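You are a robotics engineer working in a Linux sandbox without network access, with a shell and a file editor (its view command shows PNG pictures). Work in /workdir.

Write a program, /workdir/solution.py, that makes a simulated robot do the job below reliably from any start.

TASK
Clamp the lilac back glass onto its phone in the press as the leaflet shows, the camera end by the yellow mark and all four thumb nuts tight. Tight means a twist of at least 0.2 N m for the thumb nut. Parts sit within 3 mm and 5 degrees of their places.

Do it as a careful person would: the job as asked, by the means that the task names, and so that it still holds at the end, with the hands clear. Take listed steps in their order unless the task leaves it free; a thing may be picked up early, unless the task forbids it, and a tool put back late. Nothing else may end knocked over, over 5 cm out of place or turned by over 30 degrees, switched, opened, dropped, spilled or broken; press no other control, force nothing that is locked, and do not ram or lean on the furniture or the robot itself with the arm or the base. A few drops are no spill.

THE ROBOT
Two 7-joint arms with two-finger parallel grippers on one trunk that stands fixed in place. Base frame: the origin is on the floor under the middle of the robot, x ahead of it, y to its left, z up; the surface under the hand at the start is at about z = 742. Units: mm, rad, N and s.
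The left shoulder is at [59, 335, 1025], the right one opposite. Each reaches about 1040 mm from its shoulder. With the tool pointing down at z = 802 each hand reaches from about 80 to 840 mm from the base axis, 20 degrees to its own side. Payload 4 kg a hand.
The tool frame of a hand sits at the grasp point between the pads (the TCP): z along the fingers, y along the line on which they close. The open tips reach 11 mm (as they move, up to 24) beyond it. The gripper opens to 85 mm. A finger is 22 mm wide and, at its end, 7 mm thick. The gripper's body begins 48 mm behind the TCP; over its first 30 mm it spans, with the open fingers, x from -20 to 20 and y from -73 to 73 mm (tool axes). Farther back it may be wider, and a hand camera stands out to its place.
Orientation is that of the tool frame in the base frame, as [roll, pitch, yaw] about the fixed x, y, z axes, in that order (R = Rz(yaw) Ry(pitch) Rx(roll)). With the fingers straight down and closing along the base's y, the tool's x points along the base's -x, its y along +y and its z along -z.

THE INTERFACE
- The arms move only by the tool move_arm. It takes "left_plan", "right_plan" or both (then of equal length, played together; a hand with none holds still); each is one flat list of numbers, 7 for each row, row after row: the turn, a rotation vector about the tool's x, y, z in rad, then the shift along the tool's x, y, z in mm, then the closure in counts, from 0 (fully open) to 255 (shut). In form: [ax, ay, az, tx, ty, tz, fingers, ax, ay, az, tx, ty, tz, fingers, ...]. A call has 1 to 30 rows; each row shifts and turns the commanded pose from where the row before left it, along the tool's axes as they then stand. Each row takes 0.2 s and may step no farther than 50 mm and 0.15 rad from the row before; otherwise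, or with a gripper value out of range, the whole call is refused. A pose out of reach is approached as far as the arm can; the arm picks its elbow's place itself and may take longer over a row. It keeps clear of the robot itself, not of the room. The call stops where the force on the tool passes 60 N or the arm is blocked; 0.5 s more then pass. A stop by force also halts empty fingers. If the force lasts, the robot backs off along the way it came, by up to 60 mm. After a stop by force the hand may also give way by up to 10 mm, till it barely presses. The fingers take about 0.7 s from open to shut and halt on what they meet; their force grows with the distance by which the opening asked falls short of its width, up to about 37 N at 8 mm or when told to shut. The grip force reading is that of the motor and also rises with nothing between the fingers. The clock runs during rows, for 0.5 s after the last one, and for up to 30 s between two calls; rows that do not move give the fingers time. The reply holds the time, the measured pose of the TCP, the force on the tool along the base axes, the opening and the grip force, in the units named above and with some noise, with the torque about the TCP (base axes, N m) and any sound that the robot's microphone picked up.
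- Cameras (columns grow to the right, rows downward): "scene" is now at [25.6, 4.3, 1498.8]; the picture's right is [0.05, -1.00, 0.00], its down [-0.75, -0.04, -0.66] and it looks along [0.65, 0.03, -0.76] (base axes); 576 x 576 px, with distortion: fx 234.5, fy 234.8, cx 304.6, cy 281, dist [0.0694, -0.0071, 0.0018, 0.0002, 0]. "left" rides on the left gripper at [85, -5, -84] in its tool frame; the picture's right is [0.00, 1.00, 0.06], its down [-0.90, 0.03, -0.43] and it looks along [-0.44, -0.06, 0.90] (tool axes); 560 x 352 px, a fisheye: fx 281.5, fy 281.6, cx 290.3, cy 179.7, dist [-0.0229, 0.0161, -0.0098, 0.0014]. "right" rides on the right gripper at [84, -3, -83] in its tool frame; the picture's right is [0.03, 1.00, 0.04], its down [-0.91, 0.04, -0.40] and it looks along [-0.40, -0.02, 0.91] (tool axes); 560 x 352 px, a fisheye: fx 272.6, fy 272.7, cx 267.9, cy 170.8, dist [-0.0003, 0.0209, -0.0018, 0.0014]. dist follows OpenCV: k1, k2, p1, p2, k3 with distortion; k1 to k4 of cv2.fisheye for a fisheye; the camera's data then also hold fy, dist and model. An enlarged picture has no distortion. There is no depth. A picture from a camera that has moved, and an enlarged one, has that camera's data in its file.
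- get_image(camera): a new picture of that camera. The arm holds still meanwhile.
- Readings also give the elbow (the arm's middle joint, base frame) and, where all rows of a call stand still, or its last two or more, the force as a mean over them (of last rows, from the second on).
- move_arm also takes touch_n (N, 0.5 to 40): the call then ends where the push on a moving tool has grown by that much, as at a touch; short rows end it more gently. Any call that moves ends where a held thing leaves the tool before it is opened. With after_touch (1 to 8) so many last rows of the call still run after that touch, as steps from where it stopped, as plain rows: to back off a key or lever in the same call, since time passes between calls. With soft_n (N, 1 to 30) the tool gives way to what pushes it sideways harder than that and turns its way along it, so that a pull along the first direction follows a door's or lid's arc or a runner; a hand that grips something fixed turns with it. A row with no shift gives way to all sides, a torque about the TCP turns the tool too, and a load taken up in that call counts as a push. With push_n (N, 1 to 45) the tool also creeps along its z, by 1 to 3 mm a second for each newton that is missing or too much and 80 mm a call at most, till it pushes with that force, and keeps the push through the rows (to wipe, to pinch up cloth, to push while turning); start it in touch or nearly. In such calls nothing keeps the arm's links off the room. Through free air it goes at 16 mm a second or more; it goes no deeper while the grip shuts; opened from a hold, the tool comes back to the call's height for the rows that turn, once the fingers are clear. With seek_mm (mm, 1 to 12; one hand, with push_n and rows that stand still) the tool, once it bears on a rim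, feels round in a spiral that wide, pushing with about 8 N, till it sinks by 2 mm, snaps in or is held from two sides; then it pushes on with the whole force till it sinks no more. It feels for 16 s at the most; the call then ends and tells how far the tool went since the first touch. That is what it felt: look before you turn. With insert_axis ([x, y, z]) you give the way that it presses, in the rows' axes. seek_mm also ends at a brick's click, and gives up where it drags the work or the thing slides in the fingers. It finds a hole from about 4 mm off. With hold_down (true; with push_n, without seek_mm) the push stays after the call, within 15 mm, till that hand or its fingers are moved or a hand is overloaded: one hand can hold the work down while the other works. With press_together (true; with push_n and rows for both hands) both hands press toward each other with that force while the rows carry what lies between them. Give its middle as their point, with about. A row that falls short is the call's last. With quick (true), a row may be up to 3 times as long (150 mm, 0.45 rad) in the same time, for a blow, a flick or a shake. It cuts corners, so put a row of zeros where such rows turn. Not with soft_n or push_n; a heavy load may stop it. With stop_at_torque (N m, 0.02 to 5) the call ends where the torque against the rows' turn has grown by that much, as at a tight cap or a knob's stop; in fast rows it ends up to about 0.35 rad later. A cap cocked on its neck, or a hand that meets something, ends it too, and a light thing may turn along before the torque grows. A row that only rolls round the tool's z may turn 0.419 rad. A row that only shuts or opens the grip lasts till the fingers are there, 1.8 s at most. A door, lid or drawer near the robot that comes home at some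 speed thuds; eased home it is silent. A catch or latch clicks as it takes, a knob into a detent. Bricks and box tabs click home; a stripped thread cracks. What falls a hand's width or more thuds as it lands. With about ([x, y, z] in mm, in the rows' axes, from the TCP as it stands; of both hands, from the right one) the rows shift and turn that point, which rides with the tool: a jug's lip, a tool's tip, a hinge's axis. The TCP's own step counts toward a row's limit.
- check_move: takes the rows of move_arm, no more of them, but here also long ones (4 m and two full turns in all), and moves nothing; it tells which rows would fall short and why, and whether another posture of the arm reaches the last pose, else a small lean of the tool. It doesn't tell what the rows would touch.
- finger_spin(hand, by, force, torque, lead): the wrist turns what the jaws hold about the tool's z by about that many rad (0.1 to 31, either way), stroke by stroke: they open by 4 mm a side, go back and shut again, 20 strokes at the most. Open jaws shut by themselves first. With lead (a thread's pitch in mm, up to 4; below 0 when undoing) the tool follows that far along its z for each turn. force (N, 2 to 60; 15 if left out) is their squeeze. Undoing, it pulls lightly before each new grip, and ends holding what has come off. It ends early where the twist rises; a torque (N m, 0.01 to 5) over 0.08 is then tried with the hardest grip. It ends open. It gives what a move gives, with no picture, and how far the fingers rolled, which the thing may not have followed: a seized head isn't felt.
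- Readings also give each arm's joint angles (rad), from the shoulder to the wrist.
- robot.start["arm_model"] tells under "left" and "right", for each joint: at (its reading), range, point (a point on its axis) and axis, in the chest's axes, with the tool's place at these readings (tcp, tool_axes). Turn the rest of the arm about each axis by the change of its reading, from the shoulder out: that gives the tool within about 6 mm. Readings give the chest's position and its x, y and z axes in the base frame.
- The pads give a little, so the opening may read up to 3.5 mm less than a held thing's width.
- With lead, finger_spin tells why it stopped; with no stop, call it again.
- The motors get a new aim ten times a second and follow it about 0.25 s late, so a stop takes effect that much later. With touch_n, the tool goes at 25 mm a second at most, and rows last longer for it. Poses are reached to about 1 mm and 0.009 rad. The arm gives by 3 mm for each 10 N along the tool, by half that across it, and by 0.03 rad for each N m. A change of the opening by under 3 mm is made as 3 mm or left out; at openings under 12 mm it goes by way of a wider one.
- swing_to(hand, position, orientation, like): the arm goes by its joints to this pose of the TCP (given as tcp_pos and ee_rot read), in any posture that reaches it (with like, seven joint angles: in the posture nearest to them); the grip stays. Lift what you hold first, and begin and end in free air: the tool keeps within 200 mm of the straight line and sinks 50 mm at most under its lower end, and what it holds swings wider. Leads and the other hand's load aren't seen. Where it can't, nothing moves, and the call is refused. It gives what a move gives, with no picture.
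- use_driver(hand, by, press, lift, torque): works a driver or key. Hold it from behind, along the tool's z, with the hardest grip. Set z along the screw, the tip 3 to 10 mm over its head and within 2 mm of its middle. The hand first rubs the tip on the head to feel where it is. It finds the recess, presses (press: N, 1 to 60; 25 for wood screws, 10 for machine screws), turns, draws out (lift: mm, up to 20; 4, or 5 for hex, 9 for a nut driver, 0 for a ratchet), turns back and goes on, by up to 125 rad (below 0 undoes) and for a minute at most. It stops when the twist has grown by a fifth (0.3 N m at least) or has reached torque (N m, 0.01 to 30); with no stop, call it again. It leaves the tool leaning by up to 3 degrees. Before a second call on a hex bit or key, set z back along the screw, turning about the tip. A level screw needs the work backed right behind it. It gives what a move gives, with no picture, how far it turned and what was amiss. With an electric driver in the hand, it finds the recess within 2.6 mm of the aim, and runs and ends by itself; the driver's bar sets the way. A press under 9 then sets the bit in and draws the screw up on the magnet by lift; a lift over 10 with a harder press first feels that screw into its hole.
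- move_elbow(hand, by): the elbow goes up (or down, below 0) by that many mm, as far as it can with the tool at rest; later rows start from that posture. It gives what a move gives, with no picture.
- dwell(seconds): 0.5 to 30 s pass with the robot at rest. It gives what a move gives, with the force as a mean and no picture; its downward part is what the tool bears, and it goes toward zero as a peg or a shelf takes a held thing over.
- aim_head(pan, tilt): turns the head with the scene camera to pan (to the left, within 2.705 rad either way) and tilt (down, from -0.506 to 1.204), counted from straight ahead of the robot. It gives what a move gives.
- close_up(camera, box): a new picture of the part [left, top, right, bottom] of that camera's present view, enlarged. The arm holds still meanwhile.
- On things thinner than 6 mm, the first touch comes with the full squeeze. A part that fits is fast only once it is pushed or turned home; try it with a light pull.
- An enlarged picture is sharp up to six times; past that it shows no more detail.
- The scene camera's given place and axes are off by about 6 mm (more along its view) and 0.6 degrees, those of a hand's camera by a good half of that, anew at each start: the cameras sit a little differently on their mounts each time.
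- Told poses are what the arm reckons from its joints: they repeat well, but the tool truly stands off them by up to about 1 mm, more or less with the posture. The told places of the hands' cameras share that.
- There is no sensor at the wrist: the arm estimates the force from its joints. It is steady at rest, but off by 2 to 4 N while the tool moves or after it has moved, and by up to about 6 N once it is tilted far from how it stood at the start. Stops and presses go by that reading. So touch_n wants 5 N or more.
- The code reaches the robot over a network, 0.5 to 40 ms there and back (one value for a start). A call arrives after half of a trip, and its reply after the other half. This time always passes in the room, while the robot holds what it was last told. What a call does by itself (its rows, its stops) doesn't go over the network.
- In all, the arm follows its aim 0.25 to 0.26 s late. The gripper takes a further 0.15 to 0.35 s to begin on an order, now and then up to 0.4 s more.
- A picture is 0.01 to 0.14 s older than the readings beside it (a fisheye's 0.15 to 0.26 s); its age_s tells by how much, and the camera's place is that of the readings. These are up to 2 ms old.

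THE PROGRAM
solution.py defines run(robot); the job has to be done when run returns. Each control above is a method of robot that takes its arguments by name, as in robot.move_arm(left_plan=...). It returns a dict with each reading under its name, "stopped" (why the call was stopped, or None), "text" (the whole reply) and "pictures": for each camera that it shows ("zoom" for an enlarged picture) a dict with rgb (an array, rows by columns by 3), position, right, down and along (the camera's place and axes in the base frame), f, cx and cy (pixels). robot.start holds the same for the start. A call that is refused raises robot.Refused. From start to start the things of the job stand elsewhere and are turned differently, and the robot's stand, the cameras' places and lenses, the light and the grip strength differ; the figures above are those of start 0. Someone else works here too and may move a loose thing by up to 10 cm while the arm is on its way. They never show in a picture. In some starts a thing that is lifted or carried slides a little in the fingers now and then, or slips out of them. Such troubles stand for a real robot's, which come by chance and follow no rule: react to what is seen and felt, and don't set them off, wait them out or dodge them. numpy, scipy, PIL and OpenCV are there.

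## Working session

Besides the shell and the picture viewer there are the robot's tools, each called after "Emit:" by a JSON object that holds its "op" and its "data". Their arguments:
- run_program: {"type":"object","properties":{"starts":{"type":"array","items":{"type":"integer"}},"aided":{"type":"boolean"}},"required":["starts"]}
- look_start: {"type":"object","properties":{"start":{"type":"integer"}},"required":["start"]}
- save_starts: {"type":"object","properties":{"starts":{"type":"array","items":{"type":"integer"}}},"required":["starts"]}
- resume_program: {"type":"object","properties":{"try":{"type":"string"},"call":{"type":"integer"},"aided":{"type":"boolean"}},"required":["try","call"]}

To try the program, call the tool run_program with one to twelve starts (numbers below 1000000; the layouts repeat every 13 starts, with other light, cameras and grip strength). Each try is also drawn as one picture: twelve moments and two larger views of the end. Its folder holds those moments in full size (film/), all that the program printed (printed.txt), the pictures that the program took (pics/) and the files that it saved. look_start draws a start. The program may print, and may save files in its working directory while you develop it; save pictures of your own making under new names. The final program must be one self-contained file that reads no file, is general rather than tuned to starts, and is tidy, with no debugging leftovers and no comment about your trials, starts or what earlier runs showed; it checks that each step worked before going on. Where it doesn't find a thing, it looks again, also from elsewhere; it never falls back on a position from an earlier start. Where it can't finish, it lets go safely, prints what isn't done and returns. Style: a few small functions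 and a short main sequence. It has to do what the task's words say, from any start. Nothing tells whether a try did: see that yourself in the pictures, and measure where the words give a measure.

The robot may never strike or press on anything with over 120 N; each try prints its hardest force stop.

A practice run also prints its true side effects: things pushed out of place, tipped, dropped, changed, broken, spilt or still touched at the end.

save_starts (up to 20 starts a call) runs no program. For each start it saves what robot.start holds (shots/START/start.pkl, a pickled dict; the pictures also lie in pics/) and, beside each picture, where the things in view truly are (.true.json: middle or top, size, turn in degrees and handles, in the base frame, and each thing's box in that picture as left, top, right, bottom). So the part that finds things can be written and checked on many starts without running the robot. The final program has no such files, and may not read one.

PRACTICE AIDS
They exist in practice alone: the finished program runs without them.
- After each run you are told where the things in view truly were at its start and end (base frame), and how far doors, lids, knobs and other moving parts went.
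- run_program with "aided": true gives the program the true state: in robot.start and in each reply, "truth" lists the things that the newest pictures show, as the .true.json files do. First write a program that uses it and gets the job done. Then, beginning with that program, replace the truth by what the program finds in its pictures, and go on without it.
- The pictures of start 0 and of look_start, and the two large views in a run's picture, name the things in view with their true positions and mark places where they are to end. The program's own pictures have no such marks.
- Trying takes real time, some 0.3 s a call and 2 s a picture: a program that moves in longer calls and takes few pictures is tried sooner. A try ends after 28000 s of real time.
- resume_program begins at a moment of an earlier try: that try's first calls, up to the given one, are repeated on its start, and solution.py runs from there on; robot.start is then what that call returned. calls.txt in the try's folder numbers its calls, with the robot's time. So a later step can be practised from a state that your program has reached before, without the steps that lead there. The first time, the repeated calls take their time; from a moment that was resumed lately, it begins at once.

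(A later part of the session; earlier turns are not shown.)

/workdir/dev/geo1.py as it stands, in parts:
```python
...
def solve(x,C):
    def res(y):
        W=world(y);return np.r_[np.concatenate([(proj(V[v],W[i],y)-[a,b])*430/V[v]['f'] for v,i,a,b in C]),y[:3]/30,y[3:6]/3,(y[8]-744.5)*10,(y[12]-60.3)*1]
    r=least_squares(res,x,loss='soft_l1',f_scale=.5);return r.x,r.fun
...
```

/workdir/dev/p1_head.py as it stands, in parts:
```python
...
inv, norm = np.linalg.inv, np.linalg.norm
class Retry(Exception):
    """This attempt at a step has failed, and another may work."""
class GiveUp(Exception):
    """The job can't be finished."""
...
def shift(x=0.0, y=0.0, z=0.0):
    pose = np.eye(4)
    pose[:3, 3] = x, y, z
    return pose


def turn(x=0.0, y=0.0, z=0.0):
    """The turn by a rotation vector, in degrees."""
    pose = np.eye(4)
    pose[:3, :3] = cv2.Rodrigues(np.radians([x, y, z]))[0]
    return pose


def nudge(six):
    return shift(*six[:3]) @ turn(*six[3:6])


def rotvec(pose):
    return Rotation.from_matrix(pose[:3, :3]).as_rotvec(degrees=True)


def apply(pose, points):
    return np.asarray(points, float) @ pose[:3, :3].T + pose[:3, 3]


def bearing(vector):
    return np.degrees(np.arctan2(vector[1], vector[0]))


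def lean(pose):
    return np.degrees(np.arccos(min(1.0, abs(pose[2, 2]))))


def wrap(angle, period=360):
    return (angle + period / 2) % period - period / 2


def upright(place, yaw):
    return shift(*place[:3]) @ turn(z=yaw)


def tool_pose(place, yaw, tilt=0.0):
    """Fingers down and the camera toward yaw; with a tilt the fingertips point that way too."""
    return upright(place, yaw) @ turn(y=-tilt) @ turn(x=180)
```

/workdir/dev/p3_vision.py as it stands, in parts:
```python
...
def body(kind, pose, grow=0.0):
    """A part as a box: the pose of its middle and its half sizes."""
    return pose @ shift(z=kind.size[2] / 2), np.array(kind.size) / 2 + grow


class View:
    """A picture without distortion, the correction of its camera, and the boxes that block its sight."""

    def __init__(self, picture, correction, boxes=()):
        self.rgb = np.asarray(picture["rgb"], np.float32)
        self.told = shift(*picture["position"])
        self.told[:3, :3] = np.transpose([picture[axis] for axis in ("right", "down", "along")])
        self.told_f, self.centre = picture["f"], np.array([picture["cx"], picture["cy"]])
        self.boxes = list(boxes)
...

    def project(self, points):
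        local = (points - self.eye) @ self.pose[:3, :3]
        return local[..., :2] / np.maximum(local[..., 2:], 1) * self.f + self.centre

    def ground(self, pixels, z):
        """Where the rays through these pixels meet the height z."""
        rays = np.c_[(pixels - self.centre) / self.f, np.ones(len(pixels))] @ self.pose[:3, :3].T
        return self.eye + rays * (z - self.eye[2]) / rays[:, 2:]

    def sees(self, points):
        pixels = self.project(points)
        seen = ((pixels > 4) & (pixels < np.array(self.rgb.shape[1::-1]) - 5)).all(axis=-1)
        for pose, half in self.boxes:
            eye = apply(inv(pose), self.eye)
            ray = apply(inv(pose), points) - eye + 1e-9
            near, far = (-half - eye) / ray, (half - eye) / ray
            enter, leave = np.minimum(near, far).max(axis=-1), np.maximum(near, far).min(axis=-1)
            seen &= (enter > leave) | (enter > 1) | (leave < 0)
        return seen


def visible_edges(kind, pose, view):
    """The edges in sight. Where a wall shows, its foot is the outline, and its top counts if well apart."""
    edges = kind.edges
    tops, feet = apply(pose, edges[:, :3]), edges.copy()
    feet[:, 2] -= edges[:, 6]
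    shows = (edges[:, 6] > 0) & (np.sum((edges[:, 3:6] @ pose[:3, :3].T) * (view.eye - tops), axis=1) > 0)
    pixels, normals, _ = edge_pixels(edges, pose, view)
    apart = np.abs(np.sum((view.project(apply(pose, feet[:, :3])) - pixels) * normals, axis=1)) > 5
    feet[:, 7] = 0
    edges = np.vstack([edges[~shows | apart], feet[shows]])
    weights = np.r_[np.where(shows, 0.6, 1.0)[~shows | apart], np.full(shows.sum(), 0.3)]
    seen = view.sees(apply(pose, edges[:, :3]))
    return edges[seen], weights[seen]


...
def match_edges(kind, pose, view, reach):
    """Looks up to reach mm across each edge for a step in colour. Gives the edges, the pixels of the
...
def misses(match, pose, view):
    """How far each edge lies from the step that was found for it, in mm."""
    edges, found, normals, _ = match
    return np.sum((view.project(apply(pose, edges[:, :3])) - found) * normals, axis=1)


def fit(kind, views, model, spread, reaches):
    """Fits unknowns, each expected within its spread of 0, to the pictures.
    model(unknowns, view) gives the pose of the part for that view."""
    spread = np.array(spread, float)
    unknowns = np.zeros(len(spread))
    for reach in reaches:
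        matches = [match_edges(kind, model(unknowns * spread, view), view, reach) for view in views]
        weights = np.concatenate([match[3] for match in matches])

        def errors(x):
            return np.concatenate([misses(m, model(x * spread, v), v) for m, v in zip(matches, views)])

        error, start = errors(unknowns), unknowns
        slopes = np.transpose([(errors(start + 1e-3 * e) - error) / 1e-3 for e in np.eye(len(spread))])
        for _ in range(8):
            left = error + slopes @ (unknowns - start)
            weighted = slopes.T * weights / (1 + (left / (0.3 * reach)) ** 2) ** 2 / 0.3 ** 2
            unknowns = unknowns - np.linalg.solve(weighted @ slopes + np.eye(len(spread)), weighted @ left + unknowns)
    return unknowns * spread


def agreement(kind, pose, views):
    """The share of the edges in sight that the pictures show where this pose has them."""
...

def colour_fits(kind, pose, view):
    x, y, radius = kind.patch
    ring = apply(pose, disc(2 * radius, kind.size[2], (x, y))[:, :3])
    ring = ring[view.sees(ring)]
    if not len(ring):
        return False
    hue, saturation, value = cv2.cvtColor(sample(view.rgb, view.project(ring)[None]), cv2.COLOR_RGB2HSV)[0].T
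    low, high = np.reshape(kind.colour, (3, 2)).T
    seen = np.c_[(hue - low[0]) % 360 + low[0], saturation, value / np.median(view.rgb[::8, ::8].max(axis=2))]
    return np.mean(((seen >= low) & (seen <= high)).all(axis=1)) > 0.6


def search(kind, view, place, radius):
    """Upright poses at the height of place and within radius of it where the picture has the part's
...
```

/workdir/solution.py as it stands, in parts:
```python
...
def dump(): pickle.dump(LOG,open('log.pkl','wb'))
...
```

View /workdir/view/m.png

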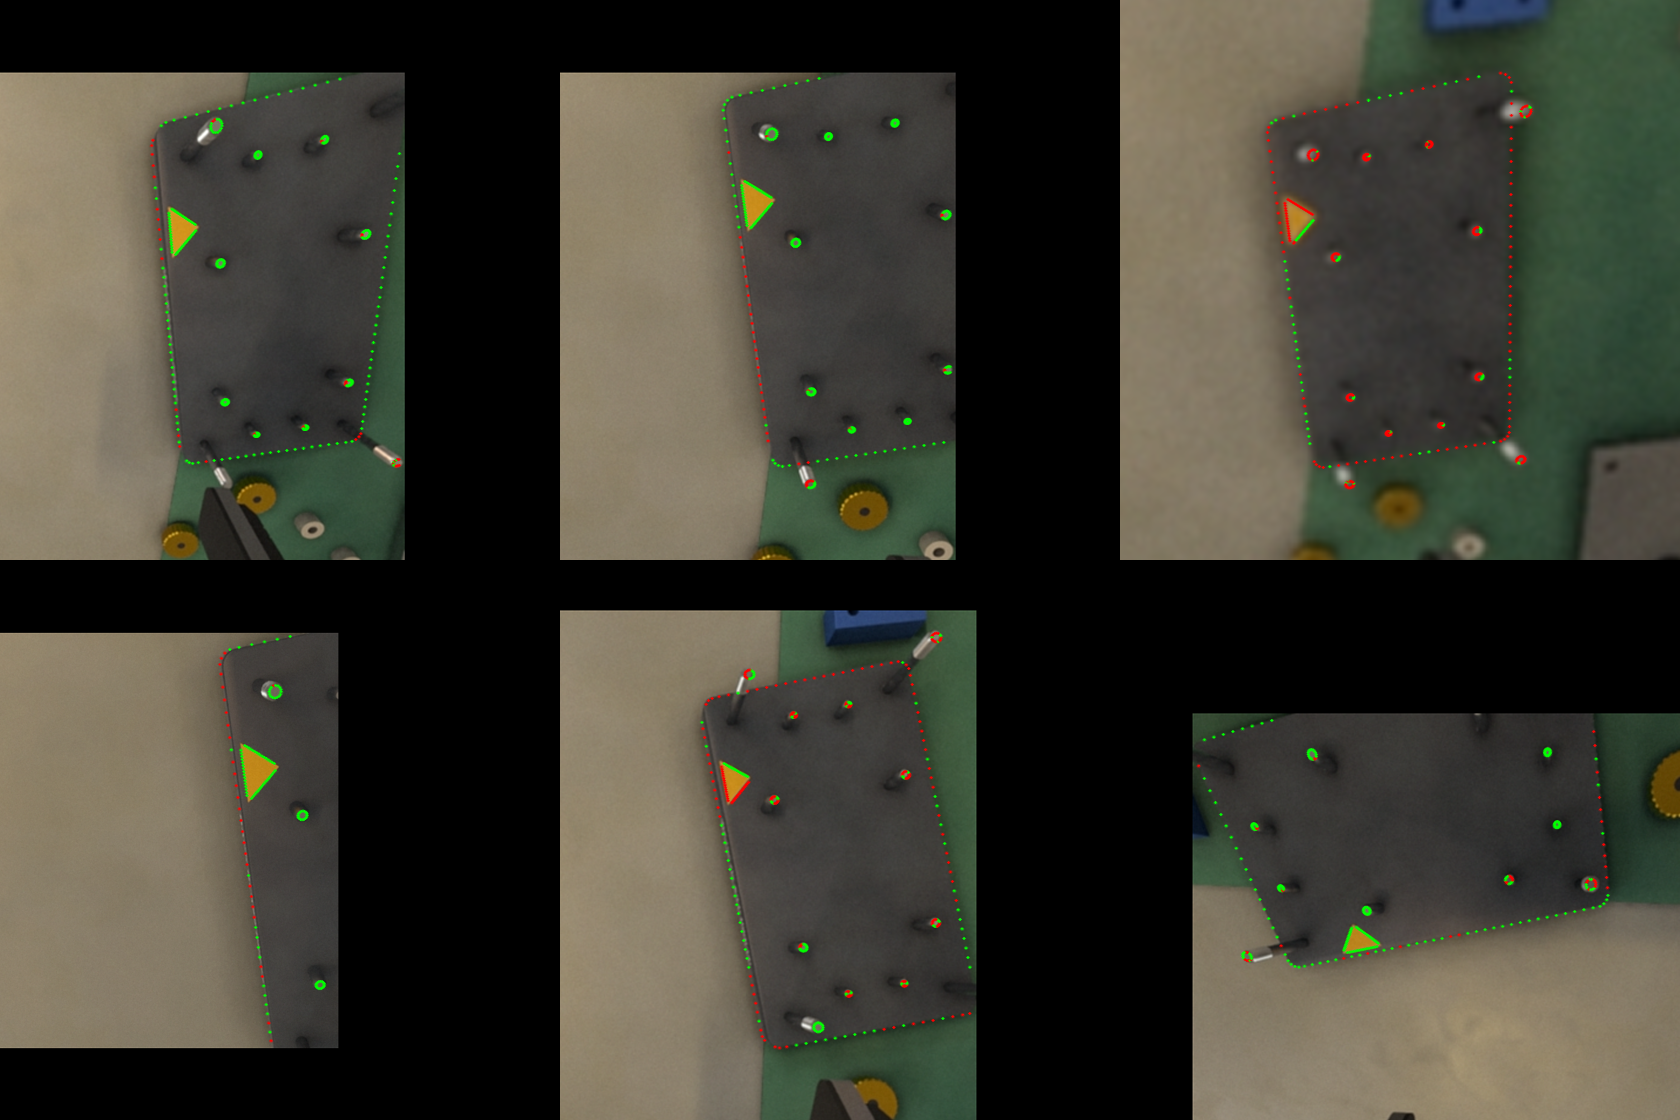

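```bash
cd /workdir/dev; python3 - <<'E'
s=open('p3_vision.py').read()
a=s.index('class View:');b=s.index('    def project(')
s=s[:a]+'''def camera_pose(picture):
    pose = shift(*picture["position"])
    pose[:3, :3] = np.transpose([picture[axis] for axis in ("right", "down", "along")])
    return pose


class View:
    """A picture without distortion, with its camera's corrected pose and the boxes that block its sight."""

    def __init__(self, picture, correction, boxes):
        self.rgb = np.asarray(picture["rgb"], np.float32)
        self.pose = camera_pose(picture) @ correction
        self.eye, self.f, self.centre = self.pose[:3, 3], picture["f"], np.array([picture["cx"], picture["cy"]])
        self.boxes = boxes

'''+s[b:]
a=s.index('    def ground(');b=s.index('    def sees(')
s=s[:a]+s[b:]
a=s.index('def fit(');b=s.index('def colour_fits(')
s=s[:a]+'''def agreement(kind, pose, view):
    """The share of the edges in sight that the picture shows where this pose has them."""
    match, weights = match_edges(kind, pose, view, 1.0), visible_edges(kind, pose, view)[1]
    hits = (match[3] > 0) & (np.abs(misses(match, pose, view)) < np.maximum(0.4, 0.8 * norm(match[2], axis=1)))
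    return weights[hits].sum() / max(weights.sum(), 0.15 * len(kind.edges))


def refine(kind, guess, view, spread, reaches=(2.5, 1.5, 1.0, 0.7, 0.7)):
    """The pose that fits the picture best, and how well it does. spread tells how far it is expected
    to be off the guess, in mm along the part's axes and in degrees about them."""
    off = np.zeros(6)
    for reach in reaches:
        match, start = match_edges(kind, guess @ nudge(off * spread), view, reach), off
        error, *others = [misses(match, guess @ nudge((start + probe) * spread), view)
                          for probe in np.eye(7, 6, -1) * 1e-3]
        slopes = (np.transpose(others) - error[:, None]) / 1e-3
        for _ in range(8):
            left = error + slopes @ (off - start)
            weighted = slopes.T * match[3] / (1 + (left / (0.6 * reach)) ** 2) ** 2 / 0.25 ** 2
            off = off - np.linalg.solve(weighted @ slopes + np.eye(6), weighted @ left + off)
    pose = guess @ nudge(off * spread)
    return pose, agreement(kind, pose, view)


'''+s[b:]
s+='''def detect(kind, view, place, radius, depth):
    """All such parts within radius of place and about depth of its height, the nearest first."""
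    fits = []
    for rise in (0, -depth, depth) if depth > 8 else (0,):
        guesses = search(kind, view, place + [0, 0, rise], radius)[:3 if kind.size[0] > 100 else 8]
        fits += [refine(kind, guess, view, (8, 8, depth, 0, 0, 5 * bool(kind.period)), (4, 2.5, 1.5, 1, 0.7))
                 for guess in guesses]
    found = []
    for pose, score in sorted(fits, key=lambda fit: -fit[1]):
        if score > 0.6 and all(apart(pose, other) > kind.size[1] * 0.8 for other in found):
            found.append(pose)
    return sorted(found, key=lambda pose: apart(pose, shift(*place)))


'''
s=s.replace("    apart = np.abs(","    clear = np.abs(").replace("| apart]","| clear]")
open('p3_vision.py','w').write(s)
s=open('p1_head.py').read()
s=s.replace('''def lean(pose)''','''def yaw_of(pose):
    return bearing(pose[:3, 0])


def apart(pose, other):
    """The level distance between two poses."""
    return norm(pose[:2, 3] - other[:2, 3])


def lean(pose)''')
open('p1_head.py','w').write(s)
E
cat > p4_hand.py <<'E'
# ---------------------------------------------------------------- a hand

SHOULDER, ARM_SPAN, WRIST_TO_TCP = np.array([59.0, 335.0, 1025.0]), 731, 309.5
FINGER_WIDTH, FULL_OPENING = 22, 85.3


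def tip_depth(opening):
    """How far the fingertips, which swing on links, reach beyond the TCP."""
    return np.sqrt(57.5 ** 2 - (opening / 2 - 5.5) ** 2) - 33


def tips_at(place, yaw, opening, tilt=0.0):
    """The tool pose that has the lowest edge of the fingertips at the height of place."""
    corner = FINGER_WIDTH / 2 * abs(np.sin(np.radians(tilt)))
    return shift(z=corner) @ tool_pose(place, yaw, tilt) @ shift(z=-tip_depth(opening))


class Hand:
    """One arm with its gripper and camera. pose is where the tool is, aim where it is told to be."""

    def __init__(self, robot, side):
        self.robot, self.side = robot, side
        self.sign = 1 if side == "left" else -1
        self.shoulder = SHOULDER * [1, self.sign, 1]
        self.read(robot.start)
        self.aim, self.closure = self.pose, 0
        lens = robot.start["pictures"][side]
        self.lens = lens["f"], np.array([lens["cx"], lens["cy"]]), np.array(lens["rgb"].shape[1::-1])
        self.mount, self.correction = inv(self.pose) @ camera_pose(lens), np.eye(4)

    def read(self, reply):
        self.pose = shift(*reply[f"{self.side}_tcp_pos"])
        self.pose[:3, :3] = Rotation.from_euler("xyz", reply[f"{self.side}_ee_rot"]).as_matrix()
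        self.opening, self.twist = reply[f"{self.side}_grip_width"], reply[f"{self.side}_torque"][2]
        return reply

    def reaches(self, pose):
        return norm(apply(pose, [0, 0, -WRIST_TO_TCP]) - self.shoulder) < ARM_SPAN and self.strain(pose) < 150

    def outward(self, place):
        return bearing(place[:2] - self.shoulder[:2])

    def strain(self, pose):
        """How far the wrist is rolled from the middle of its range, in degrees."""
        return abs(wrap(yaw_of(pose) - self.outward(pose[:, 3]) + 8 * self.sign))

    def path(self, start, goal, step):
        """Poses along a straight line, turning the way round that the wrist allows."""
        ends = [(self.outward(pose[:, 3]) - 8 * self.sign, yaw_of(pose)) for pose in (start, goal)]
        first, last = [middle + wrap(yaw - middle) for middle, yaw in ends]
        slant = inv(upright(start[:, 3], first)) @ start
        swing = rotvec(inv(upright(goal[:, 3], last) @ slant) @ goal)
        way = goal[:3, 3] - start[:3, 3]
        count = 1 + int(max(norm(way) / step, (abs(last - first) + norm(swing)) / 8.3))
        return [upright(start[:3, 3] + way * s, first + (last - first) * s) @ slant @ turn(*swing * s)
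                for s in np.arange(1, count + 1) / count]

    def follow(self, poses, **options):
        """Runs through the poses, a row each. Gives why it was stopped, or None."""
        for first in range(0, len(poses), 30):
            batch = [self.aim] + poses[first:first + 30]
            steps = [inv(a) @ b for a, b in zip(batch, batch[1:])]
            plan = [float(x) for d in steps for x in (*np.radians(rotvec(d)), *d[:3, 3], self.closure)]
            stopped = self.read(self.robot.move_arm(**{f"{self.side}_plan": plan}, **options))["stopped"]
            self.aim = self.pose if stopped or "push_n" in options else batch[-1]
            if stopped:
                return stopped
        return None

    def move(self, *goals, step=40.0, rest=0, **options):
        poses = [self.aim]
        for goal in goals:
            poses += self.path(poses[-1], goal, step)
        return self.follow(poses[1:] + [goals[-1]] * rest, **options)

    def go(self, *goals, step=40.0):
        """Moves through free air, and makes up for what the arm ends off the last goal."""
        for _ in range(3):
            stopped = self.move(*goals, step=step, rest=1)
            if stopped:
                raise Retry(stopped)
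            goals = goals[-1:]
            off = np.r_[self.pose[:3, 3] - self.aim[:3, 3], rotvec(self.pose @ inv(self.aim))]
            drift = off - np.clip(off, *np.outer([-1, 1], [0.5] * 3 + [0.3] * 3))
            drift += np.clip(drift, -0.25, 0.25)
            self.aim = shift(*self.aim[:3, 3]) @ nudge(drift) @ shift(*-self.aim[:3, 3]) @ self.aim
            if np.abs(drift).max() < 0.5:
                return
        if np.abs(drift).max() > 3:
            self.aim = self.pose
            raise Retry(f"the {self.side} arm falls short")

    def travel(self, goal, floor, step=40.0):
        """Goes up, across and down, with the TCP no lower than floor on the way across."""
        over = [shift(z=max(0.0, floor - pose[2, 3])) @ pose for pose in (self.aim, goal)]
        self.go(*over, goal, step=step)

    def open(self, opening):
        closure = int(np.clip(round((FULL_OPENING - opening) * 3), 0, 255))
        if closure != self.closure:
            self.closure = closure
            self.follow([self.aim])

    def park(self):
        home = tool_pose((480, 400 * self.sign, 990), -15 * self.sign)
        if norm(self.aim[:3, 3] - home[:3, 3]) > 20:
            self.move(shift(z=max(0.0, 900 - self.aim[2, 3])) @ self.aim, home, step=48)

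    def boxes(self):
        """The gripper as boxes: the fingers, their links and the palm."""
        half, tip = self.opening / 2, tip_depth(self.opening)
        blocks = [((0, side * (half + out), tip - back), size) for side in (1, -1)
                  for out, back, size in ((6, 19, (12, 7, 20)), (12, 62, (17, 19, 26)))]
        return [(self.pose @ shift(*at), np.array(size)) for at, size in blocks + [((0, 0, -70), (20, 73, 24))]]

    def look(self, place, radius, boxes=()):
        """An enlarged picture of the ball of this radius about place."""
        f, centre, size = self.lens
        ray = apply(inv(self.pose @ self.mount @ self.correction), place[:3])
        middle = centre + f * np.arctan2(norm(ray[:2]), ray[2]) * ray[:2] / (norm(ray[:2]) + 1e-9)
        half = np.clip(f * np.arctan2(radius, norm(ray)), size[0] / 12, size / 2)
        middle = np.clip(middle, half, size - half)
        reply = self.robot.close_up(camera=self.side, box=[int(x) for x in (*(middle - half), *(middle + half))])
        return View(reply["pictures"]["zoom"], self.correction, self.boxes() + list(boxes))

    def viewpoint(self, place, distance, yaw=None):
        """A tool pose from which the camera looks at place, leaning no more than the reach asks for."""
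        yaw = self.outward(place) if yaw is None else yaw
        for tilt in range(0, 65, 5):
            pose = tool_pose(place, yaw, tilt) @ shift(*-apply(self.mount, [0, 0, distance]))
            if self.reaches(shift(15) @ pose):
                break
        return pose


E
cat > harness.py <<'E'


# ======== DEV HARNESS
import pickle as _pk, time as _tm, sys as _sys, traceback as _tb
np.set_printoptions(suppress=True, linewidth=170, precision=1)
_D = dict(calls=0, pics=0, t=0, log=[], truth=None, out=None)
def six(p): return np.r_[p[:3, 3], Rotation.from_matrix(p[:3, :3]).as_euler('xyz', degrees=True)]
def dbg(*a):
    if _D['out'] is None: _D['out'] = open('dbg.txt', 'w')
    print(f"[{_D['calls']} {_D['t']:.0f}s]", *a, file=_D['out'], flush=True)
class Proxy:
    def __init__(s, r): s.r = r; s.start = r.start; s.Refused = r.Refused
    def __getattr__(s, n):
        if n.startswith('__'): raise AttributeError(n)
        def call(**k):
            r = getattr(s.r, n)(**k); _D['calls'] += 1; _D['t'] = r.get('t', _D['t']); _D['last'] = r
            if r.get('pictures'): _D['pics'] += 1
            if r.get('truth') and r.get('pictures'): _D['truth'] = r['truth']
            if n != 'close_up':
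                side = k.get('hand') or ('left' if 'left_plan' in k else 'right')
                extra = [l for l in r['text'].split('\n') if not l.startswith(('left_', 'right_', 'chest', 't:', 'head', 'left joints', 'right joints'))]
                dbg('  .', n[:4], side[0], np.array(r[side + '_tcp_pos']), np.degrees(r[side + '_ee_rot']), 'w', r[side + '_grip_width'], r[side + '_gripper_force'], 'F', r[side + '_force'], 'Tz', r[side + '_torque'][2], 'q', np.array(r[side + '_joint angles'])[[2, 4, 5, 6]], {a: b for a, b in k.items() if 'plan' not in a} or '', *extra)
            return r
        return call
_look, _refine = Hand.look, refine
def look(self, *a, **k):
    v = _look(self, *a, **k); v.n = _D['pics']; v.truth = _D['truth']; v.tool = self.pose; v.side = self.side; v.opening = self.opening
    _D['log'].append(('view', v.n, {a: b for a, b in v.__dict__.items() if a != 'rgb'})); return v
Hand.look = look
def refine(kind, guess, view, spread, *a, **k):
    p, q = _refine(kind, guess, view, spread, *a, **k); by = _sys._getframe(1).f_code.co_name
    _D['log'].append(('fit', view.n, dict(kind=kind.name, guess=guess, pose=p, q=q, spread=spread, by=by, boxes=list(view.boxes))))
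    T = [t for t in view.truth or [] if all(w in t['name'] for w in kind.name.split())]
    T = min(T, key=lambda t: norm(np.array(t['centre'][:2]) - p[:2, 3])) if T else None
    dbg(f'fit#{view.n}', by, kind.name, six(p), f'q={q:.2f}', 'd', six(inv(guess) @ p), *(('true', T['centre'][:2], T['foot_top_z'][0], T['yaw'], T['tilt']) if T else ()))
    return p, q
def checkpoint(job, name):
    dbg('CHECKPOINT', name); print('CK', name, _D['calls'], _D['t'], round(_tm.time() - _D['t0']))
    class P(_pk.Pickler):
        def persistent_id(s, o):
            if isinstance(o, Proxy): return 'robot'
            if isinstance(o, Kind): return o.name
            if isinstance(o, type) and o.__name__ in ('Hand', 'Job', 'Thing'): return o.__name__
    with open(f"ck{_D['calls']}.pkl", 'wb') as f: P(f).dump(job)
def restore(robot, path):
    class U(_pk.Unpickler):
        def persistent_load(s, i):
            return robot if i == 'robot' else globals().get(i) or [k for k in globals().values() if isinstance(k, Kind) and k.name == i][0]
    return U(open(path, 'rb')).load()
_run = globals().get('run')
def run(robot):
    _D['t0'] = _tm.time()
    try: dev(Proxy(robot))
    except Exception: print(_tb.format_exc()[-1500:]); dbg(_tb.format_exc())
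    finally: _pk.dump(_D['log'], open('log.pkl', 'wb')); print('real', round(_tm.time() - _D['t0']))
E
cat > p5_job.py <<'E'
# ---------------------------------------------------------------- the job

TABLE_GUESS = 742
WORK_SPOT = np.array([505.0, 0.0])      # both arms reach the whole press here with the fingers straight down
LOOKOUTS = [(760, 190), (740, -150), (520, 170), (520, -170), (700, 20), (740, 380), (740, -360)]
LOOSE = (STOP, PAD, PHONE, GLASS, WINDOW_PAD, PLATE, SPACER, NUT)
FLAT = (PAD, PHONE, GLASS, WINDOW_PAD)
HOVER = 70


@dataclass(eq=False)
class Thing:
    kind: Kind
    pose: np.ndarray


@dataclass
class Job:
    hands: list
    press: np.ndarray = None                        # where the press base is
    home: np.ndarray = None                         # where it stood at first
    loose: list = field(default_factory=list)       # things on the bench
    fitted: list = field(default_factory=list)      # things in the press, in its frame
    vacated: list = field(default_factory=list)     # poses from which large things were taken

    def floor(self):
        """The height above which the way is free."""
        return TABLE_GUESS + 120 if self.press is None else self.press[2, 3] + 92

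    def stack(self):
        return [body(thing.kind, self.press @ thing.pose, 0.5) for thing in self.fitted]

    def use(self, hand):
        for other in self.hands:
            if other is not hand:
                other.park()
        return hand

    def nearest_hand(self, place):
        return min(self.hands, key=lambda hand: norm(hand.shoulder[:2] - place[:2]))


def look_at(job, hand, place, distance, radius, yaw=None):
    job.use(hand).travel(hand.viewpoint(place, distance, yaw), job.floor() + 25)
    hand.open(FULL_OPENING)
    return hand.look(place, radius)


def find_press(job, places):
    for x, y in places:
        place = np.array([x, y, TABLE_GUESS if job.press is None else job.press[2, 3]], float)
        view = look_at(job, job.nearest_hand(place), place, 380, 260)
        found = detect(PRESS, view, place, 230, 14)
        if found:
            job.press = found[0]
            return
    raise GiveUp("the press base is nowhere to be seen")


def touch_bed(job, hand):
    """Feels for the bed of the empty press with the fingertips and gives the height of the press."""
    place = apply(job.press, [0, 0, BED])
    poses = (tips_at(place, hand.outward(place), 20, tilt) for tilt in range(0, 45, 3))
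    pose = next((pose for pose in poses if hand.reaches(shift(z=40) @ pose)), None)
    if pose is None:
        raise GiveUp("the press base is out of reach")
    hand.open(20)
    hand.go(shift(z=40) @ pose)
    for _ in range(6):
        hand.move(shift(z=-25) @ pose, step=4, touch_n=6)
        touched = hand.pose[2, 3]
        hand.move(shift(z=-1.5) @ hand.aim)
        if touched - hand.pose[2, 3] < 0.6:
            height = job.press[2, 3] + hand.pose[2, 3] - pose[2, 3]
            hand.move(shift(z=60) @ pose)
            return height
    raise GiveUp("the bed of the press can't be felt")


def calibrate(job, hand, yaws):
    """Corrects the pose of the hand's camera, so that the press is seen at one place from all sides,
    and at the height at which the fingers feel it."""
    sights = []
    for yaw in yaws:
        view = look_at(job, hand, apply(job.press, [0, 0, BED]), 240, 125, yaw)
        for pose in detect(PRESS, view, job.press[:3, 3], 30, 12)[:1]:
            pose = refine(PRESS, pose, view, (3, 3, 3, 1, 1, 1), (1.5, 1, 0.7, 0.7))[0]
            sights.append((view.pose @ inv(hand.correction), inv(view.pose) @ pose))
            job.press = upright(pose[:, 3], yaw_of(pose))
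    if len(sights) < 0.7 * len(yaws):
        raise Retry("the press base isn't where it was")
    job.press[2, 3] = touch_bed(job, hand)

    def errors(x):
        press = job.press @ upright((x[6], x[7], 0), x[8])
        offs = [inv(press) @ told @ nudge(x) @ seen for told, seen in sights]
        return np.concatenate([np.r_[off[:3, 3] / 0.4, rotvec(off) / 0.12] for off in offs]
                              + [x[:6] / [3, 3, 8, 0.3, 0.3, 0.3]])

    best = least_squares(errors, np.zeros(9))
    if np.abs(best.fun).max() > 8:
        raise Retry("the views of the press base disagree")
    hand.correction = nudge(best.x)
    job.press = job.press @ upright((*best.x[6:8], 0), best.x[8])


def rake(job, hand, kind, pose, way):
    """Hooks both fingertips behind the far edge of a flat thing and draws it along way."""
    yaw = wrap(yaw_of(pose) + 90, 180)
    opening, height = {PRESS: (70, 9.5), GLASS: (22, -2.5)}.get(kind, (44, 1.5))
    for tilt in range(0, 50, 3):
        start = tips_at(apply(upright(pose[:, 3], yaw), [kind.size[1] / 2 + 19, 0, height]), yaw, opening, tilt)
        if hand.reaches(shift(8) @ start @ shift(z=-HOVER)):
            break
    end = shift(*way) @ upright((0, 0, 0), yaw) @ shift(-8) @ turn(z=-yaw) @ start
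    job.use(hand).travel(start @ shift(z=-HOVER), job.floor() + 25)
    hand.open(opening)
    hand.go(start @ shift(z=-18))
    if not hand.move(start, step=4, touch_n=9):
        hand.move(end, step=5, touch_n=40 if kind is PRESS else 12)
    hand.move(hand.aim @ shift(4), hand.aim @ shift(4, 0, -HOVER))


def survey(job, lookouts):
    """Notes the loose things that lie round each lookout."""
    for x, y in lookouts:
        place = np.array([x, y, job.home[2, 3]])
        view = look_at(job, job.nearest_hand(place), place, 350, 220)
        for kind in LOOSE:
            rise = RACK_HEIGHT / 2 * (kind in FLAT)
            for pose in detect(kind, view, place + [0, 0, rise], 260, 1 + rise):
                job.loose = [thing for thing in job.loose if thing.kind is not kind or apart(thing.pose, pose) > 14]
                job.loose.append(Thing(kind, pose))


E
cat > e4.py <<'E'
def dev(robot):
    job=Job([Hand(robot,s) for s in('left','right')])
    find_press(job,[(680,20)]+LOOKOUTS)
    hand=job.nearest_hand(job.press[:,3])
    calibrate(job,hand,[None]);dbg('CAL',six(hand.correction),six(job.press))
    job.home=job.press
    rake(job,hand,PRESS,job.press,WORK_SPOT-job.press[:2,3])
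    find_press(job,[WORK_SPOT+[0,hand.sign]]+LOOKOUTS)
    for h in sorted(job.hands,key=lambda h:h is not hand):
        calibrate(job,h,[h.sign*y for y in(90,0,-170,-90)]);dbg('CAL',six(h.correction),six(job.press))
    survey(job,LOOKOUTS[:2])
    for t in job.loose: dbg('LOOSE',t.kind.name,six(t.pose))
    print(len(job.loose))
    checkpoint(job,'surveyed')
E
cat > mk.sh <<'E'
#!/bin/bash
cd /workdir/dev
if [ -n "$1" ]; then cat p[0-9]_*.py harness.py $1 > ../solution.py; else cat p[0-9]_*.py > ../solution.py; fi
python3 -m py_compile ../solution.py
E
chmod +x mk.sh; ./mk.sh e4.py
```

```text
(no output)
```

Emit:
{"op": "run_program", "data": {"starts": [0,2,12], "aided": true}}

```text
start 0: the program ran to its end; ended at 75 s after 35 calls; force stops 0; side effects: none; picture: runs/007_start0/film.png
truly, at the start (base frame, mm): press base middle [658.0, 58.0, 774.0], turned -87.0 degrees; plain silicone pad middle [849.0, 109.0, 747.0], turned -103.0 degrees; freshly glued phone middle [666.0, 295.0, 763.0], turned 93.0 degrees; lilac back glass middle [754.0, 295.0, 759.0], turned 75.0 degrees; windowed silicone pad middle [852.0, 288.0, 761.0], turned 95.0 degrees; pressure plate middle [825.0, -114.0, 766.0], turned -79.0 degrees; end stop middle [646.0, 187.0, 752.0], turned -83.0 degrees; end stop middle [642.0, -199.0, 752.0], turned -131.0 degrees; nylon spacer middle [699.0, -105.0, 749.0], turned -90.0 degrees; nylon spacer middle [737.0, -137.0, 749.0], turned -109.0 degrees; nylon spacer middle [727.0, -215.0, 749.0], turned -104.0 degrees; nylon spacer middle [748.0, 180.0, 749.0], turned -91.0 degrees; thumb nut middle [604.0, -123.0, 751.0], turned -88.0 degrees; thumb nut middle [712.0, -181.0, 751.0], turned -116.0 degrees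; thumb nut middle [612.0, -235.0, 751.0], turned -99.0 degrees; thumb nut middle [650.0, -76.0, 751.0], turned -123.0 degrees
truly, at the end (base frame, mm): press base middle [605.0, 50.0, 774.0], turned -87.0 degrees; plain silicone pad middle [849.0, 109.0, 747.0], turned -103.0 degrees; freshly glued phone middle [666.0, 295.0, 763.0], turned 93.0 degrees; lilac back glass middle [754.0, 295.0, 759.0], turned 75.0 degrees; windowed silicone pad middle [852.0, 288.0, 761.0], turned 95.0 degrees; pressure plate middle [825.0, -114.0, 766.0], turned -79.0 degrees; end stop middle [646.0, 187.0, 752.0], turned -83.0 degrees; end stop middle [642.0, -199.0, 752.0], turned -131.0 degrees; nylon spacer middle [699.0, -105.0, 749.0], turned -90.0 degrees; nylon spacer middle [737.0, -137.0, 749.0], turned -109.0 degrees; nylon spacer middle [727.0, -215.0, 749.0], turned -104.0 degrees; nylon spacer middle [748.0, 180.0, 749.0], turned -91.0 degrees; thumb nut middle [604.0, -123.0, 751.0], turned -88.0 degrees; thumb nut middle [712.0, -181.0, 751.0], turned -116.0 degrees; thumb nut middle [612.0, -235.0, 751.0], turned -99.0 degrees; thumb nut middle [650.0, -76.0, 751.0], turned -123.0 degrees
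Traceback (most recent call last):
  File "solution.py", line 652, in run
    try: dev(Proxy(robot))
         ~~~^^^^^^^^^^^^^^
  File "solution.py", line 664, in dev
    calibrate(job,h,[h.sign*y for y in(90,0,-170,-90)]);dbg('CAL',six(h.correction),six(job.press))
    ~~~~~~~~~^^^^^^^^^^^^^^^^^^^^^^^^^^^^^^^^^^^^^^^^^^
  File "solution.py", line 566, in calibrate
    raise Retry("the views of the press base disagree")
<run_path>.Retry: the views of the press base disagree

real 67

start 2: the program ran to its end; ended at 90 s after 39 calls; force stops 0; side effects: none; picture: runs/007_start2/film.png
truly, at the start (base frame, mm): press base middle [704.0, 83.0, 781.0], turned -107.0 degrees; plain silicone pad middle [827.0, 133.0, 753.0], turned -104.0 degrees; freshly glued phone middle [659.0, 350.0, 770.0], turned -84.0 degrees; lilac back glass middle [753.0, 355.0, 765.0], turned 105.0 degrees; windowed silicone pad middle [846.0, 369.0, 767.0], turned 106.0 degrees; pressure plate middle [873.0, -56.0, 773.0], turned -88.0 degrees; end stop middle [657.0, 252.0, 759.0], turned -64.0 degrees; end stop middle [776.0, -183.0, 759.0], turned 114.0 degrees; nylon spacer middle [623.0, -146.0, 756.0], turned -97.0 degrees; nylon spacer middle [696.0, -225.0, 756.0], turned -93.0 degrees; nylon spacer middle [728.0, -160.0, 756.0], turned -88.0 degrees; nylon spacer middle [743.0, -64.0, 756.0], turned -85.0 degrees; thumb nut middle [751.0, 205.0, 758.0], turned -84.0 degrees; thumb nut middle [670.0, -105.0, 758.0], turned -91.0 degrees; thumb nut middle [644.0, -208.0, 758.0], turned -89.0 degrees; thumb nut middle [729.0, -119.0, 758.0], turned -120.0 degrees
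truly, at the end (base frame, mm): press base middle [684.0, 82.0, 781.0], turned -111.0 degrees; plain silicone pad middle [827.0, 133.0, 753.0], turned -104.0 degrees; freshly glued phone middle [659.0, 350.0, 770.0], turned -84.0 degrees; lilac back glass middle [753.0, 355.0, 765.0], turned 105.0 degrees; windowed silicone pad middle [846.0, 369.0, 767.0], turned 106.0 degrees; pressure plate middle [873.0, -56.0, 773.0], turned -88.0 degrees; end stop middle [657.0, 252.0, 759.0], turned -64.0 degrees; end stop middle [776.0, -183.0, 759.0], turned 114.0 degrees; nylon spacer middle [623.0, -146.0, 756.0], turned -97.0 degrees; nylon spacer middle [696.0, -225.0, 756.0], turned -93.0 degrees; nylon spacer middle [728.0, -160.0, 756.0], turned -88.0 degrees; nylon spacer middle [743.0, -64.0, 756.0], turned -85.0 degrees; thumb nut middle [751.0, 205.0, 758.0], turned -84.0 degrees; thumb nut middle [670.0, -105.0, 758.0], turned -91.0 degrees; thumb nut middle [644.0, -208.0, 758.0], turned -89.0 degrees; thumb nut middle [729.0, -119.0, 758.0], turned -120.0 degrees
Traceback (most recent call last):
  File "solution.py", line 652, in run
    try: dev(Proxy(robot))
         ~~~^^^^^^^^^^^^^^
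  File "solution.py", line 664, in dev
    calibrate(job,h,[h.sign*y for y in(90,0,-170,-90)]);dbg('CAL',six(h.correction),six(job.press))
    ~~~~~~~~~^^^^^^^^^^^^^^^^^^^^^^^^^^^^^^^^^^^^^^^^^^
  File "solution.py", line 549, in calibrate
    view = look_at(job, hand, apply(job.press, [0, 0, BED]), 240, 125, yaw)
  File "solution.py", line 508, in look_at
    job.use(hand).travel(hand.viewpoint(place, distance, yaw), job.floor() + 25)
    ~~~~~~~~~~~~~~~~~~~~^^^^^^^^^^^^^^^^^^^^^^^^^^^^^^^^^^^^^^^^^^^^^^^^^^^^^^^^
  File "solution.py", line 425, in travel
    self.go(*over, goal, step=step)
    ~~~~~~~^^^^^^^^^^^^^^^^^^^^^^^^
  File "solution.py", line 420, in go
    raise Retry(f"the {self.side} arm falls short")
<run_path>.Retry: the right arm falls short

real 80

start 12: the program ran to its end; ended at 19 s after 7 calls; force stops 0; side effects: none; picture: runs/007_start12/film.png
truly, at the start (base frame, mm): press base middle [692.0, -21.0, 768.0], turned -118.0 degrees; plain silicone pad middle [831.0, -39.0, 741.0], turned -106.0 degrees; freshly glued phone middle [669.0, 223.0, 757.0], turned 72.0 degrees; lilac back glass middle [767.0, 211.0, 753.0], turned 82.0 degrees; windowed silicone pad middle [870.0, 198.0, 755.0], turned 73.0 degrees; pressure plate middle [826.0, -243.0, 760.0], turned -90.0 degrees; end stop middle [668.0, -198.0, 746.0], turned 106.0 degrees; end stop middle [711.0, -289.0, 746.0], turned -66.0 degrees; nylon spacer middle [748.0, -185.0, 743.0], turned -84.0 degrees; nylon spacer middle [697.0, -257.0, 743.0], turned -102.0 degrees; nylon spacer middle [667.0, 117.0, 743.0], turned -99.0 degrees; nylon spacer middle [596.0, -265.0, 743.0], turned -112.0 degrees; thumb nut middle [615.0, -143.0, 745.0], turned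 -69.0 degrees; thumb nut middle [645.0, -312.0, 745.0], turned -75.0 degrees; thumb nut middle [749.0, 120.0, 745.0], turned -96.0 degrees; thumb nut middle [629.0, -239.0, 745.0], turned -99.0 degrees
truly, at the end (base frame, mm): press base middle [692.0, -21.0, 768.0], turned -118.0 degrees; plain silicone pad middle [831.0, -39.0, 741.0], turned -106.0 degrees; freshly glued phone middle [669.0, 223.0, 757.0], turned 72.0 degrees; lilac back glass middle [767.0, 211.0, 753.0], turned 82.0 degrees; windowed silicone pad middle [870.0, 198.0, 755.0], turned 73.0 degrees; pressure plate middle [826.0, -243.0, 760.0], turned -90.0 degrees; end stop middle [668.0, -198.0, 746.0], turned 106.0 degrees; end stop middle [711.0, -289.0, 746.0], turned -66.0 degrees; nylon spacer middle [748.0, -185.0, 743.0], turned -84.0 degrees; nylon spacer middle [697.0, -257.0, 743.0], turned -102.0 degrees; nylon spacer middle [667.0, 117.0, 743.0], turned -99.0 degrees; nylon spacer middle [596.0, -265.0, 743.0], turned -112.0 degrees; thumb nut middle [615.0, -143.0, 745.0], turned -69.0 degrees; thumb nut middle [645.0, -312.0, 745.0], turned -75.0 degrees; thumb nut middle [749.0, 120.0, 745.0], turned -96.0 degrees; thumb nut middle [629.0, -239.0, 745.0], turned -99.0 degrees
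Traceback (most recent call last):
  File "solution.py", line 652, in run
    try: dev(Proxy(robot))
         ~~~^^^^^^^^^^^^^^
  File "solution.py", line 659, in dev
    calibrate(job,hand,[None]);dbg('CAL',six(hand.correction),six(job.press))
    ~~~~~~~~~^^^^^^^^^^^^^^^^^
  File "solution.py", line 549, in calibrate
    view = look_at(job, hand, apply(job.press, [0, 0, BED]), 240, 125, yaw)
  File "solution.py", line 508, in look_at
    job.use(hand).travel(hand.viewpoint(place, distance, yaw), job.floor() + 25)
    ~~~~~~~~~~~~~~~~~~~~^^^^^^^^^^^^^^^^^^^^^^^^^^^^^^^^^^^^^^^^^^^^^^^^^^^^^^^^
  File "solution.py", line 425, in travel
    self.go(*over, goal, step=step)
    ~~~~~~~^^^^^^^^^^^^^^^^^^^^^^^^
  File "solution.py", line 420, in go
    raise Retry(f"the {self.side} arm falls short")
<run_path>.Retry: the right arm falls short

real 19
```

```bash
cd /workdir; ls runs; grep -v "fit#" runs/007_start0/dbg.txt | cut -c1-260 | head -30; grep -h CAL runs/00[789]*/dbg.txt
```

```text
002_start0
003_start0
004_start0
005_start0
006_start0
007_start0
007_start12
007_start2
[1 5s]   . move r [ 479.7 -400.4  990.7] [-179.8    0.1   14.6] w 85.3 0.0 F [-0.1, -0.3, 1.8] Tz 0.04 q [-0.2  0.1  1.2  0.4] 
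[2 10s]   . move l [ 678.7   -8.  1011.7] [-179.9  -14.9  -26.7] w 85.3 0.1 F [-2.0, -0.9, -2.5] Tz -0.12 q [-0.   0.   1.3 -0.1] 
[4 16s]   . move l [666.8  34.3 891. ] [-180.     0.   -24.6] w 85.3 0.0 F [-1.8, -1.4, -0.2] Tz -0.12 q [-0.   0.   1.5 -0. ] 
[5 16s]   . move l [666.9  34.4 892.5] [-180.     0.   -24.6] w 85.3 0.0 F [-1.5, -1.0, -0.2] Tz -0.13 q [-0.   0.   1.5 -0. ] 
[7 19s]   . move l [666.8  34.4 892.3] [-180.     0.   -24.6] w 20.1 0.0 F [-1.7, -1.1, -0.3] Tz -0.13 q [-0.   0.   1.5 -0. ] 
[8 20s]   . move l [656.1  59.8 825.6] [179.9   0.  -24.6] w 20.1 0.1 F [-1.5, -1.1, 0.3] Tz -0.19 q [-0.   0.   1.2 -0. ] 
[9 21s]   . move l [656.   58.4 824.9] [-180.     0.   -24.6] w 20.1 0.1 F [-0.4, -1.3, 0.6] Tz -0.12 q [-0.   0.   1.2 -0. ] 
[10 24s]   . move l [655.8  58.8 785.3] [-180.     0.   -24.6] w 20.1 0.0 F [-1.4, -1.7, 2.6] Tz 0.08 q [-0.   0.   1.1 -0. ] {'touch_n': 6} stopped in row 13 (left hand): the force on the tool changed by as much as was asked; the commanded pose now lies on th
[11 25s]   . move l [655.9  58.8 785.3] [-180.    -0.1  -24.6] w 20.1 0.0 F [-1.6, -1.8, 4.1] Tz 0.06 q [-0.   0.   1.1 -0. ] 
[12 26s]   . move l [655.5  58.6 844.1] [180.   -0.1 -25.1] w 20.1 0.1 F [-0.7, -1.2, -2.0] Tz -0.3 q [-0.   0.   1.3 -0. ] 
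[12 26s] CAL [ 0.  -0.   0.2 -0.3  0.3  0.2] [654.3  58.2 745.    0.    0.   93.3]
[13 28s]   . move l [724.   61.8 841.1] [180.   -2.8   3. ] w 20.1 0.1 F [-0.7, -0.5, -0.4] Tz -0.27 q [ 0.1 -0.   1.4 -0.4] 
[14 29s]   . move l [724.   61.9 841. ] [180.   -2.8   2.9] w 69.7 0.2 F [-0.7, -0.7, -0.6] Tz -0.26 q [ 0.1 -0.   1.4 -0.4] 
[15 30s]   . move l [727.1  62.4 788.9] [180.   -2.8   3. ] w 69.7 0.3 F [-1.5, 0.0, -1.1] Tz -0.28 q [ 0.1 -0.   1.3 -0.4] 
[16 32s]   . move l [727.2  62.3 770.4] [180.   -2.7   2.9] w 69.7 0.1 F [-1.4, -1.9, -1.1] Tz 0.15 q [ 0.1 -0.   1.3 -0.4] {'touch_n': 9}
[17 36s]   . move l [673.9  42.3 779. ] [179.8  -5.4   3. ] w 69.7 0.0 F [-2.6, -0.2, -0.8] Tz -0.12 q [ 0.1 -0.   1.  -0.5] {'touch_n': 40} stopped in row 17 (left hand): the force on the tool changed by as much as was asked; the commanded pose now lies on th
[18 37s]   . move l [670.2  42.9 848.1] [179.8  -5.3   3. ] w 69.7 0.0 F [0.0, -2.1, -1.8] Tz -0.05 q [ 0.1 -0.   1.2 -0.5] 
[19 39s]   . move l [ 554.5  -68.1 1002.9] [179.9   0.1 -36.7] w 69.7 0.1 F [-1.5, -2.7, -0.8] Tz 0.08 q [-0.1  0.1  1.6 -0.1] 
[20 40s]   . move l [ 554.5  -68.1 1002.8] [179.9   0.1 -36.7] w 85.3 0.0 F [-1.5, -2.5, -0.8] Tz 0.07 q [-0.1  0.1  1.6 -0.1] 
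[22 48s]   . move l [620.2  72.8 890.6] [-179.9    0.1   90.1] w 85.3 0.0 F [-1.4, -1.6, -0.6] Tz 0.12 q [ 0.4 -0.3  1.3 -1.8] 
[24 53s]   . move l [621.3  34.3 890.4] [180.    0.1   0.2] w 85.3 0.0 F [-1.9, -2.8, -0.9] Tz -0.06 q [ 0.  -0.   1.3 -0.5] 
[25 54s]   . move l [621.3  34.2 891.7] [180.    0.1   0.2] w 85.3 0.1 F [-2.5, -2.5, -1.0] Tz -0.08 q [ 0.  -0.   1.3 -0.5] 
[27 60s]   . move l [580.1  63.4 893.3] [ 180.    -0.2 -170. ] w 85.3 0.0 F [0.1, -0.3, -0.8] Tz -0.12 q [-0.7  0.5  1.3  2.2] 
[29 65s]   . move l [591.8  32.7 893.2] [179.9  -0.1 -90.1] w 85.3 0.0 F [-2.5, 0.4, -0.6] Tz -0.02 q [-0.3  0.3  1.3  0.9] 
[31 68s]   . move l [591.8  32.7 893.2] [179.9  -0.1 -90.2] w 19.0 0.0 F [-2.5, 0.5, -0.6] Tz -0.01 q [-0.3  0.3  1.3  0.9] 
[32 70s]   . move l [605.5  55.  825.4] [-180.     0.1  -27.2] w 19.0 0.0 F [-1.8, -2.3, -2.8] Tz 0.02 q [-0.1  0.1  1.1 -0. ] 
[33 74s]   . move l [606.   54.6 784.6] [-179.9    0.1  -27.3] w 19.7 0.0 F [-1.5, -2.6, -1.8] Tz 0.23 q [-0.1  0.1  1.  -0. ] {'touch_n': 6} stopped in row 13 (left hand): the force on the tool changed by as much as was asked; the commanded pose now lies on t
[34 74s]   . move l [605.9  54.6 784.6] [-179.9    0.   -27.2] w 19.7 0.2 F [-2.9, -2.0, 1.6] Tz 0.26 q [-0.1  0.1  1.  -0. ] 
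[35 75s]   . move l [605.4  54.9 845.4] [-179.9   -0.1  -26.8] w 19.0 0.0 F [-2.3, -0.3, 0.9] Tz -0.29 q [-0.1  0.1  1.1 -0. ] 
[35 75s] Traceback (most recent call last):
[12 26s] CAL [ 0.  -0.   0.2 -0.3  0.3  0.2] [654.3  58.2 745.    0.    0.   93.3]
    calibrate(job,h,[h.sign*y for y in(90,0,-170,-90)]);dbg('CAL',six(h.correction),six(job.press))
    calibrate(job,hand,[None]);dbg('CAL',six(hand.correction),six(job.press))
[10 24s] CAL [ 0.   0.2 -3.1 -0.2  0.3  0.1] [702.1  80.5 750.3   0.    0.   73.4]
[35 80s] CAL [-2.1  0.  -4.8 -0.1  0.2  0.2] [684.1  81.7 750.7   0.    0.   68.5]
    calibrate(job,h,[h.sign*y for y in(90,0,-170,-90)]);dbg('CAL',six(h.correction),six(job.press))
```

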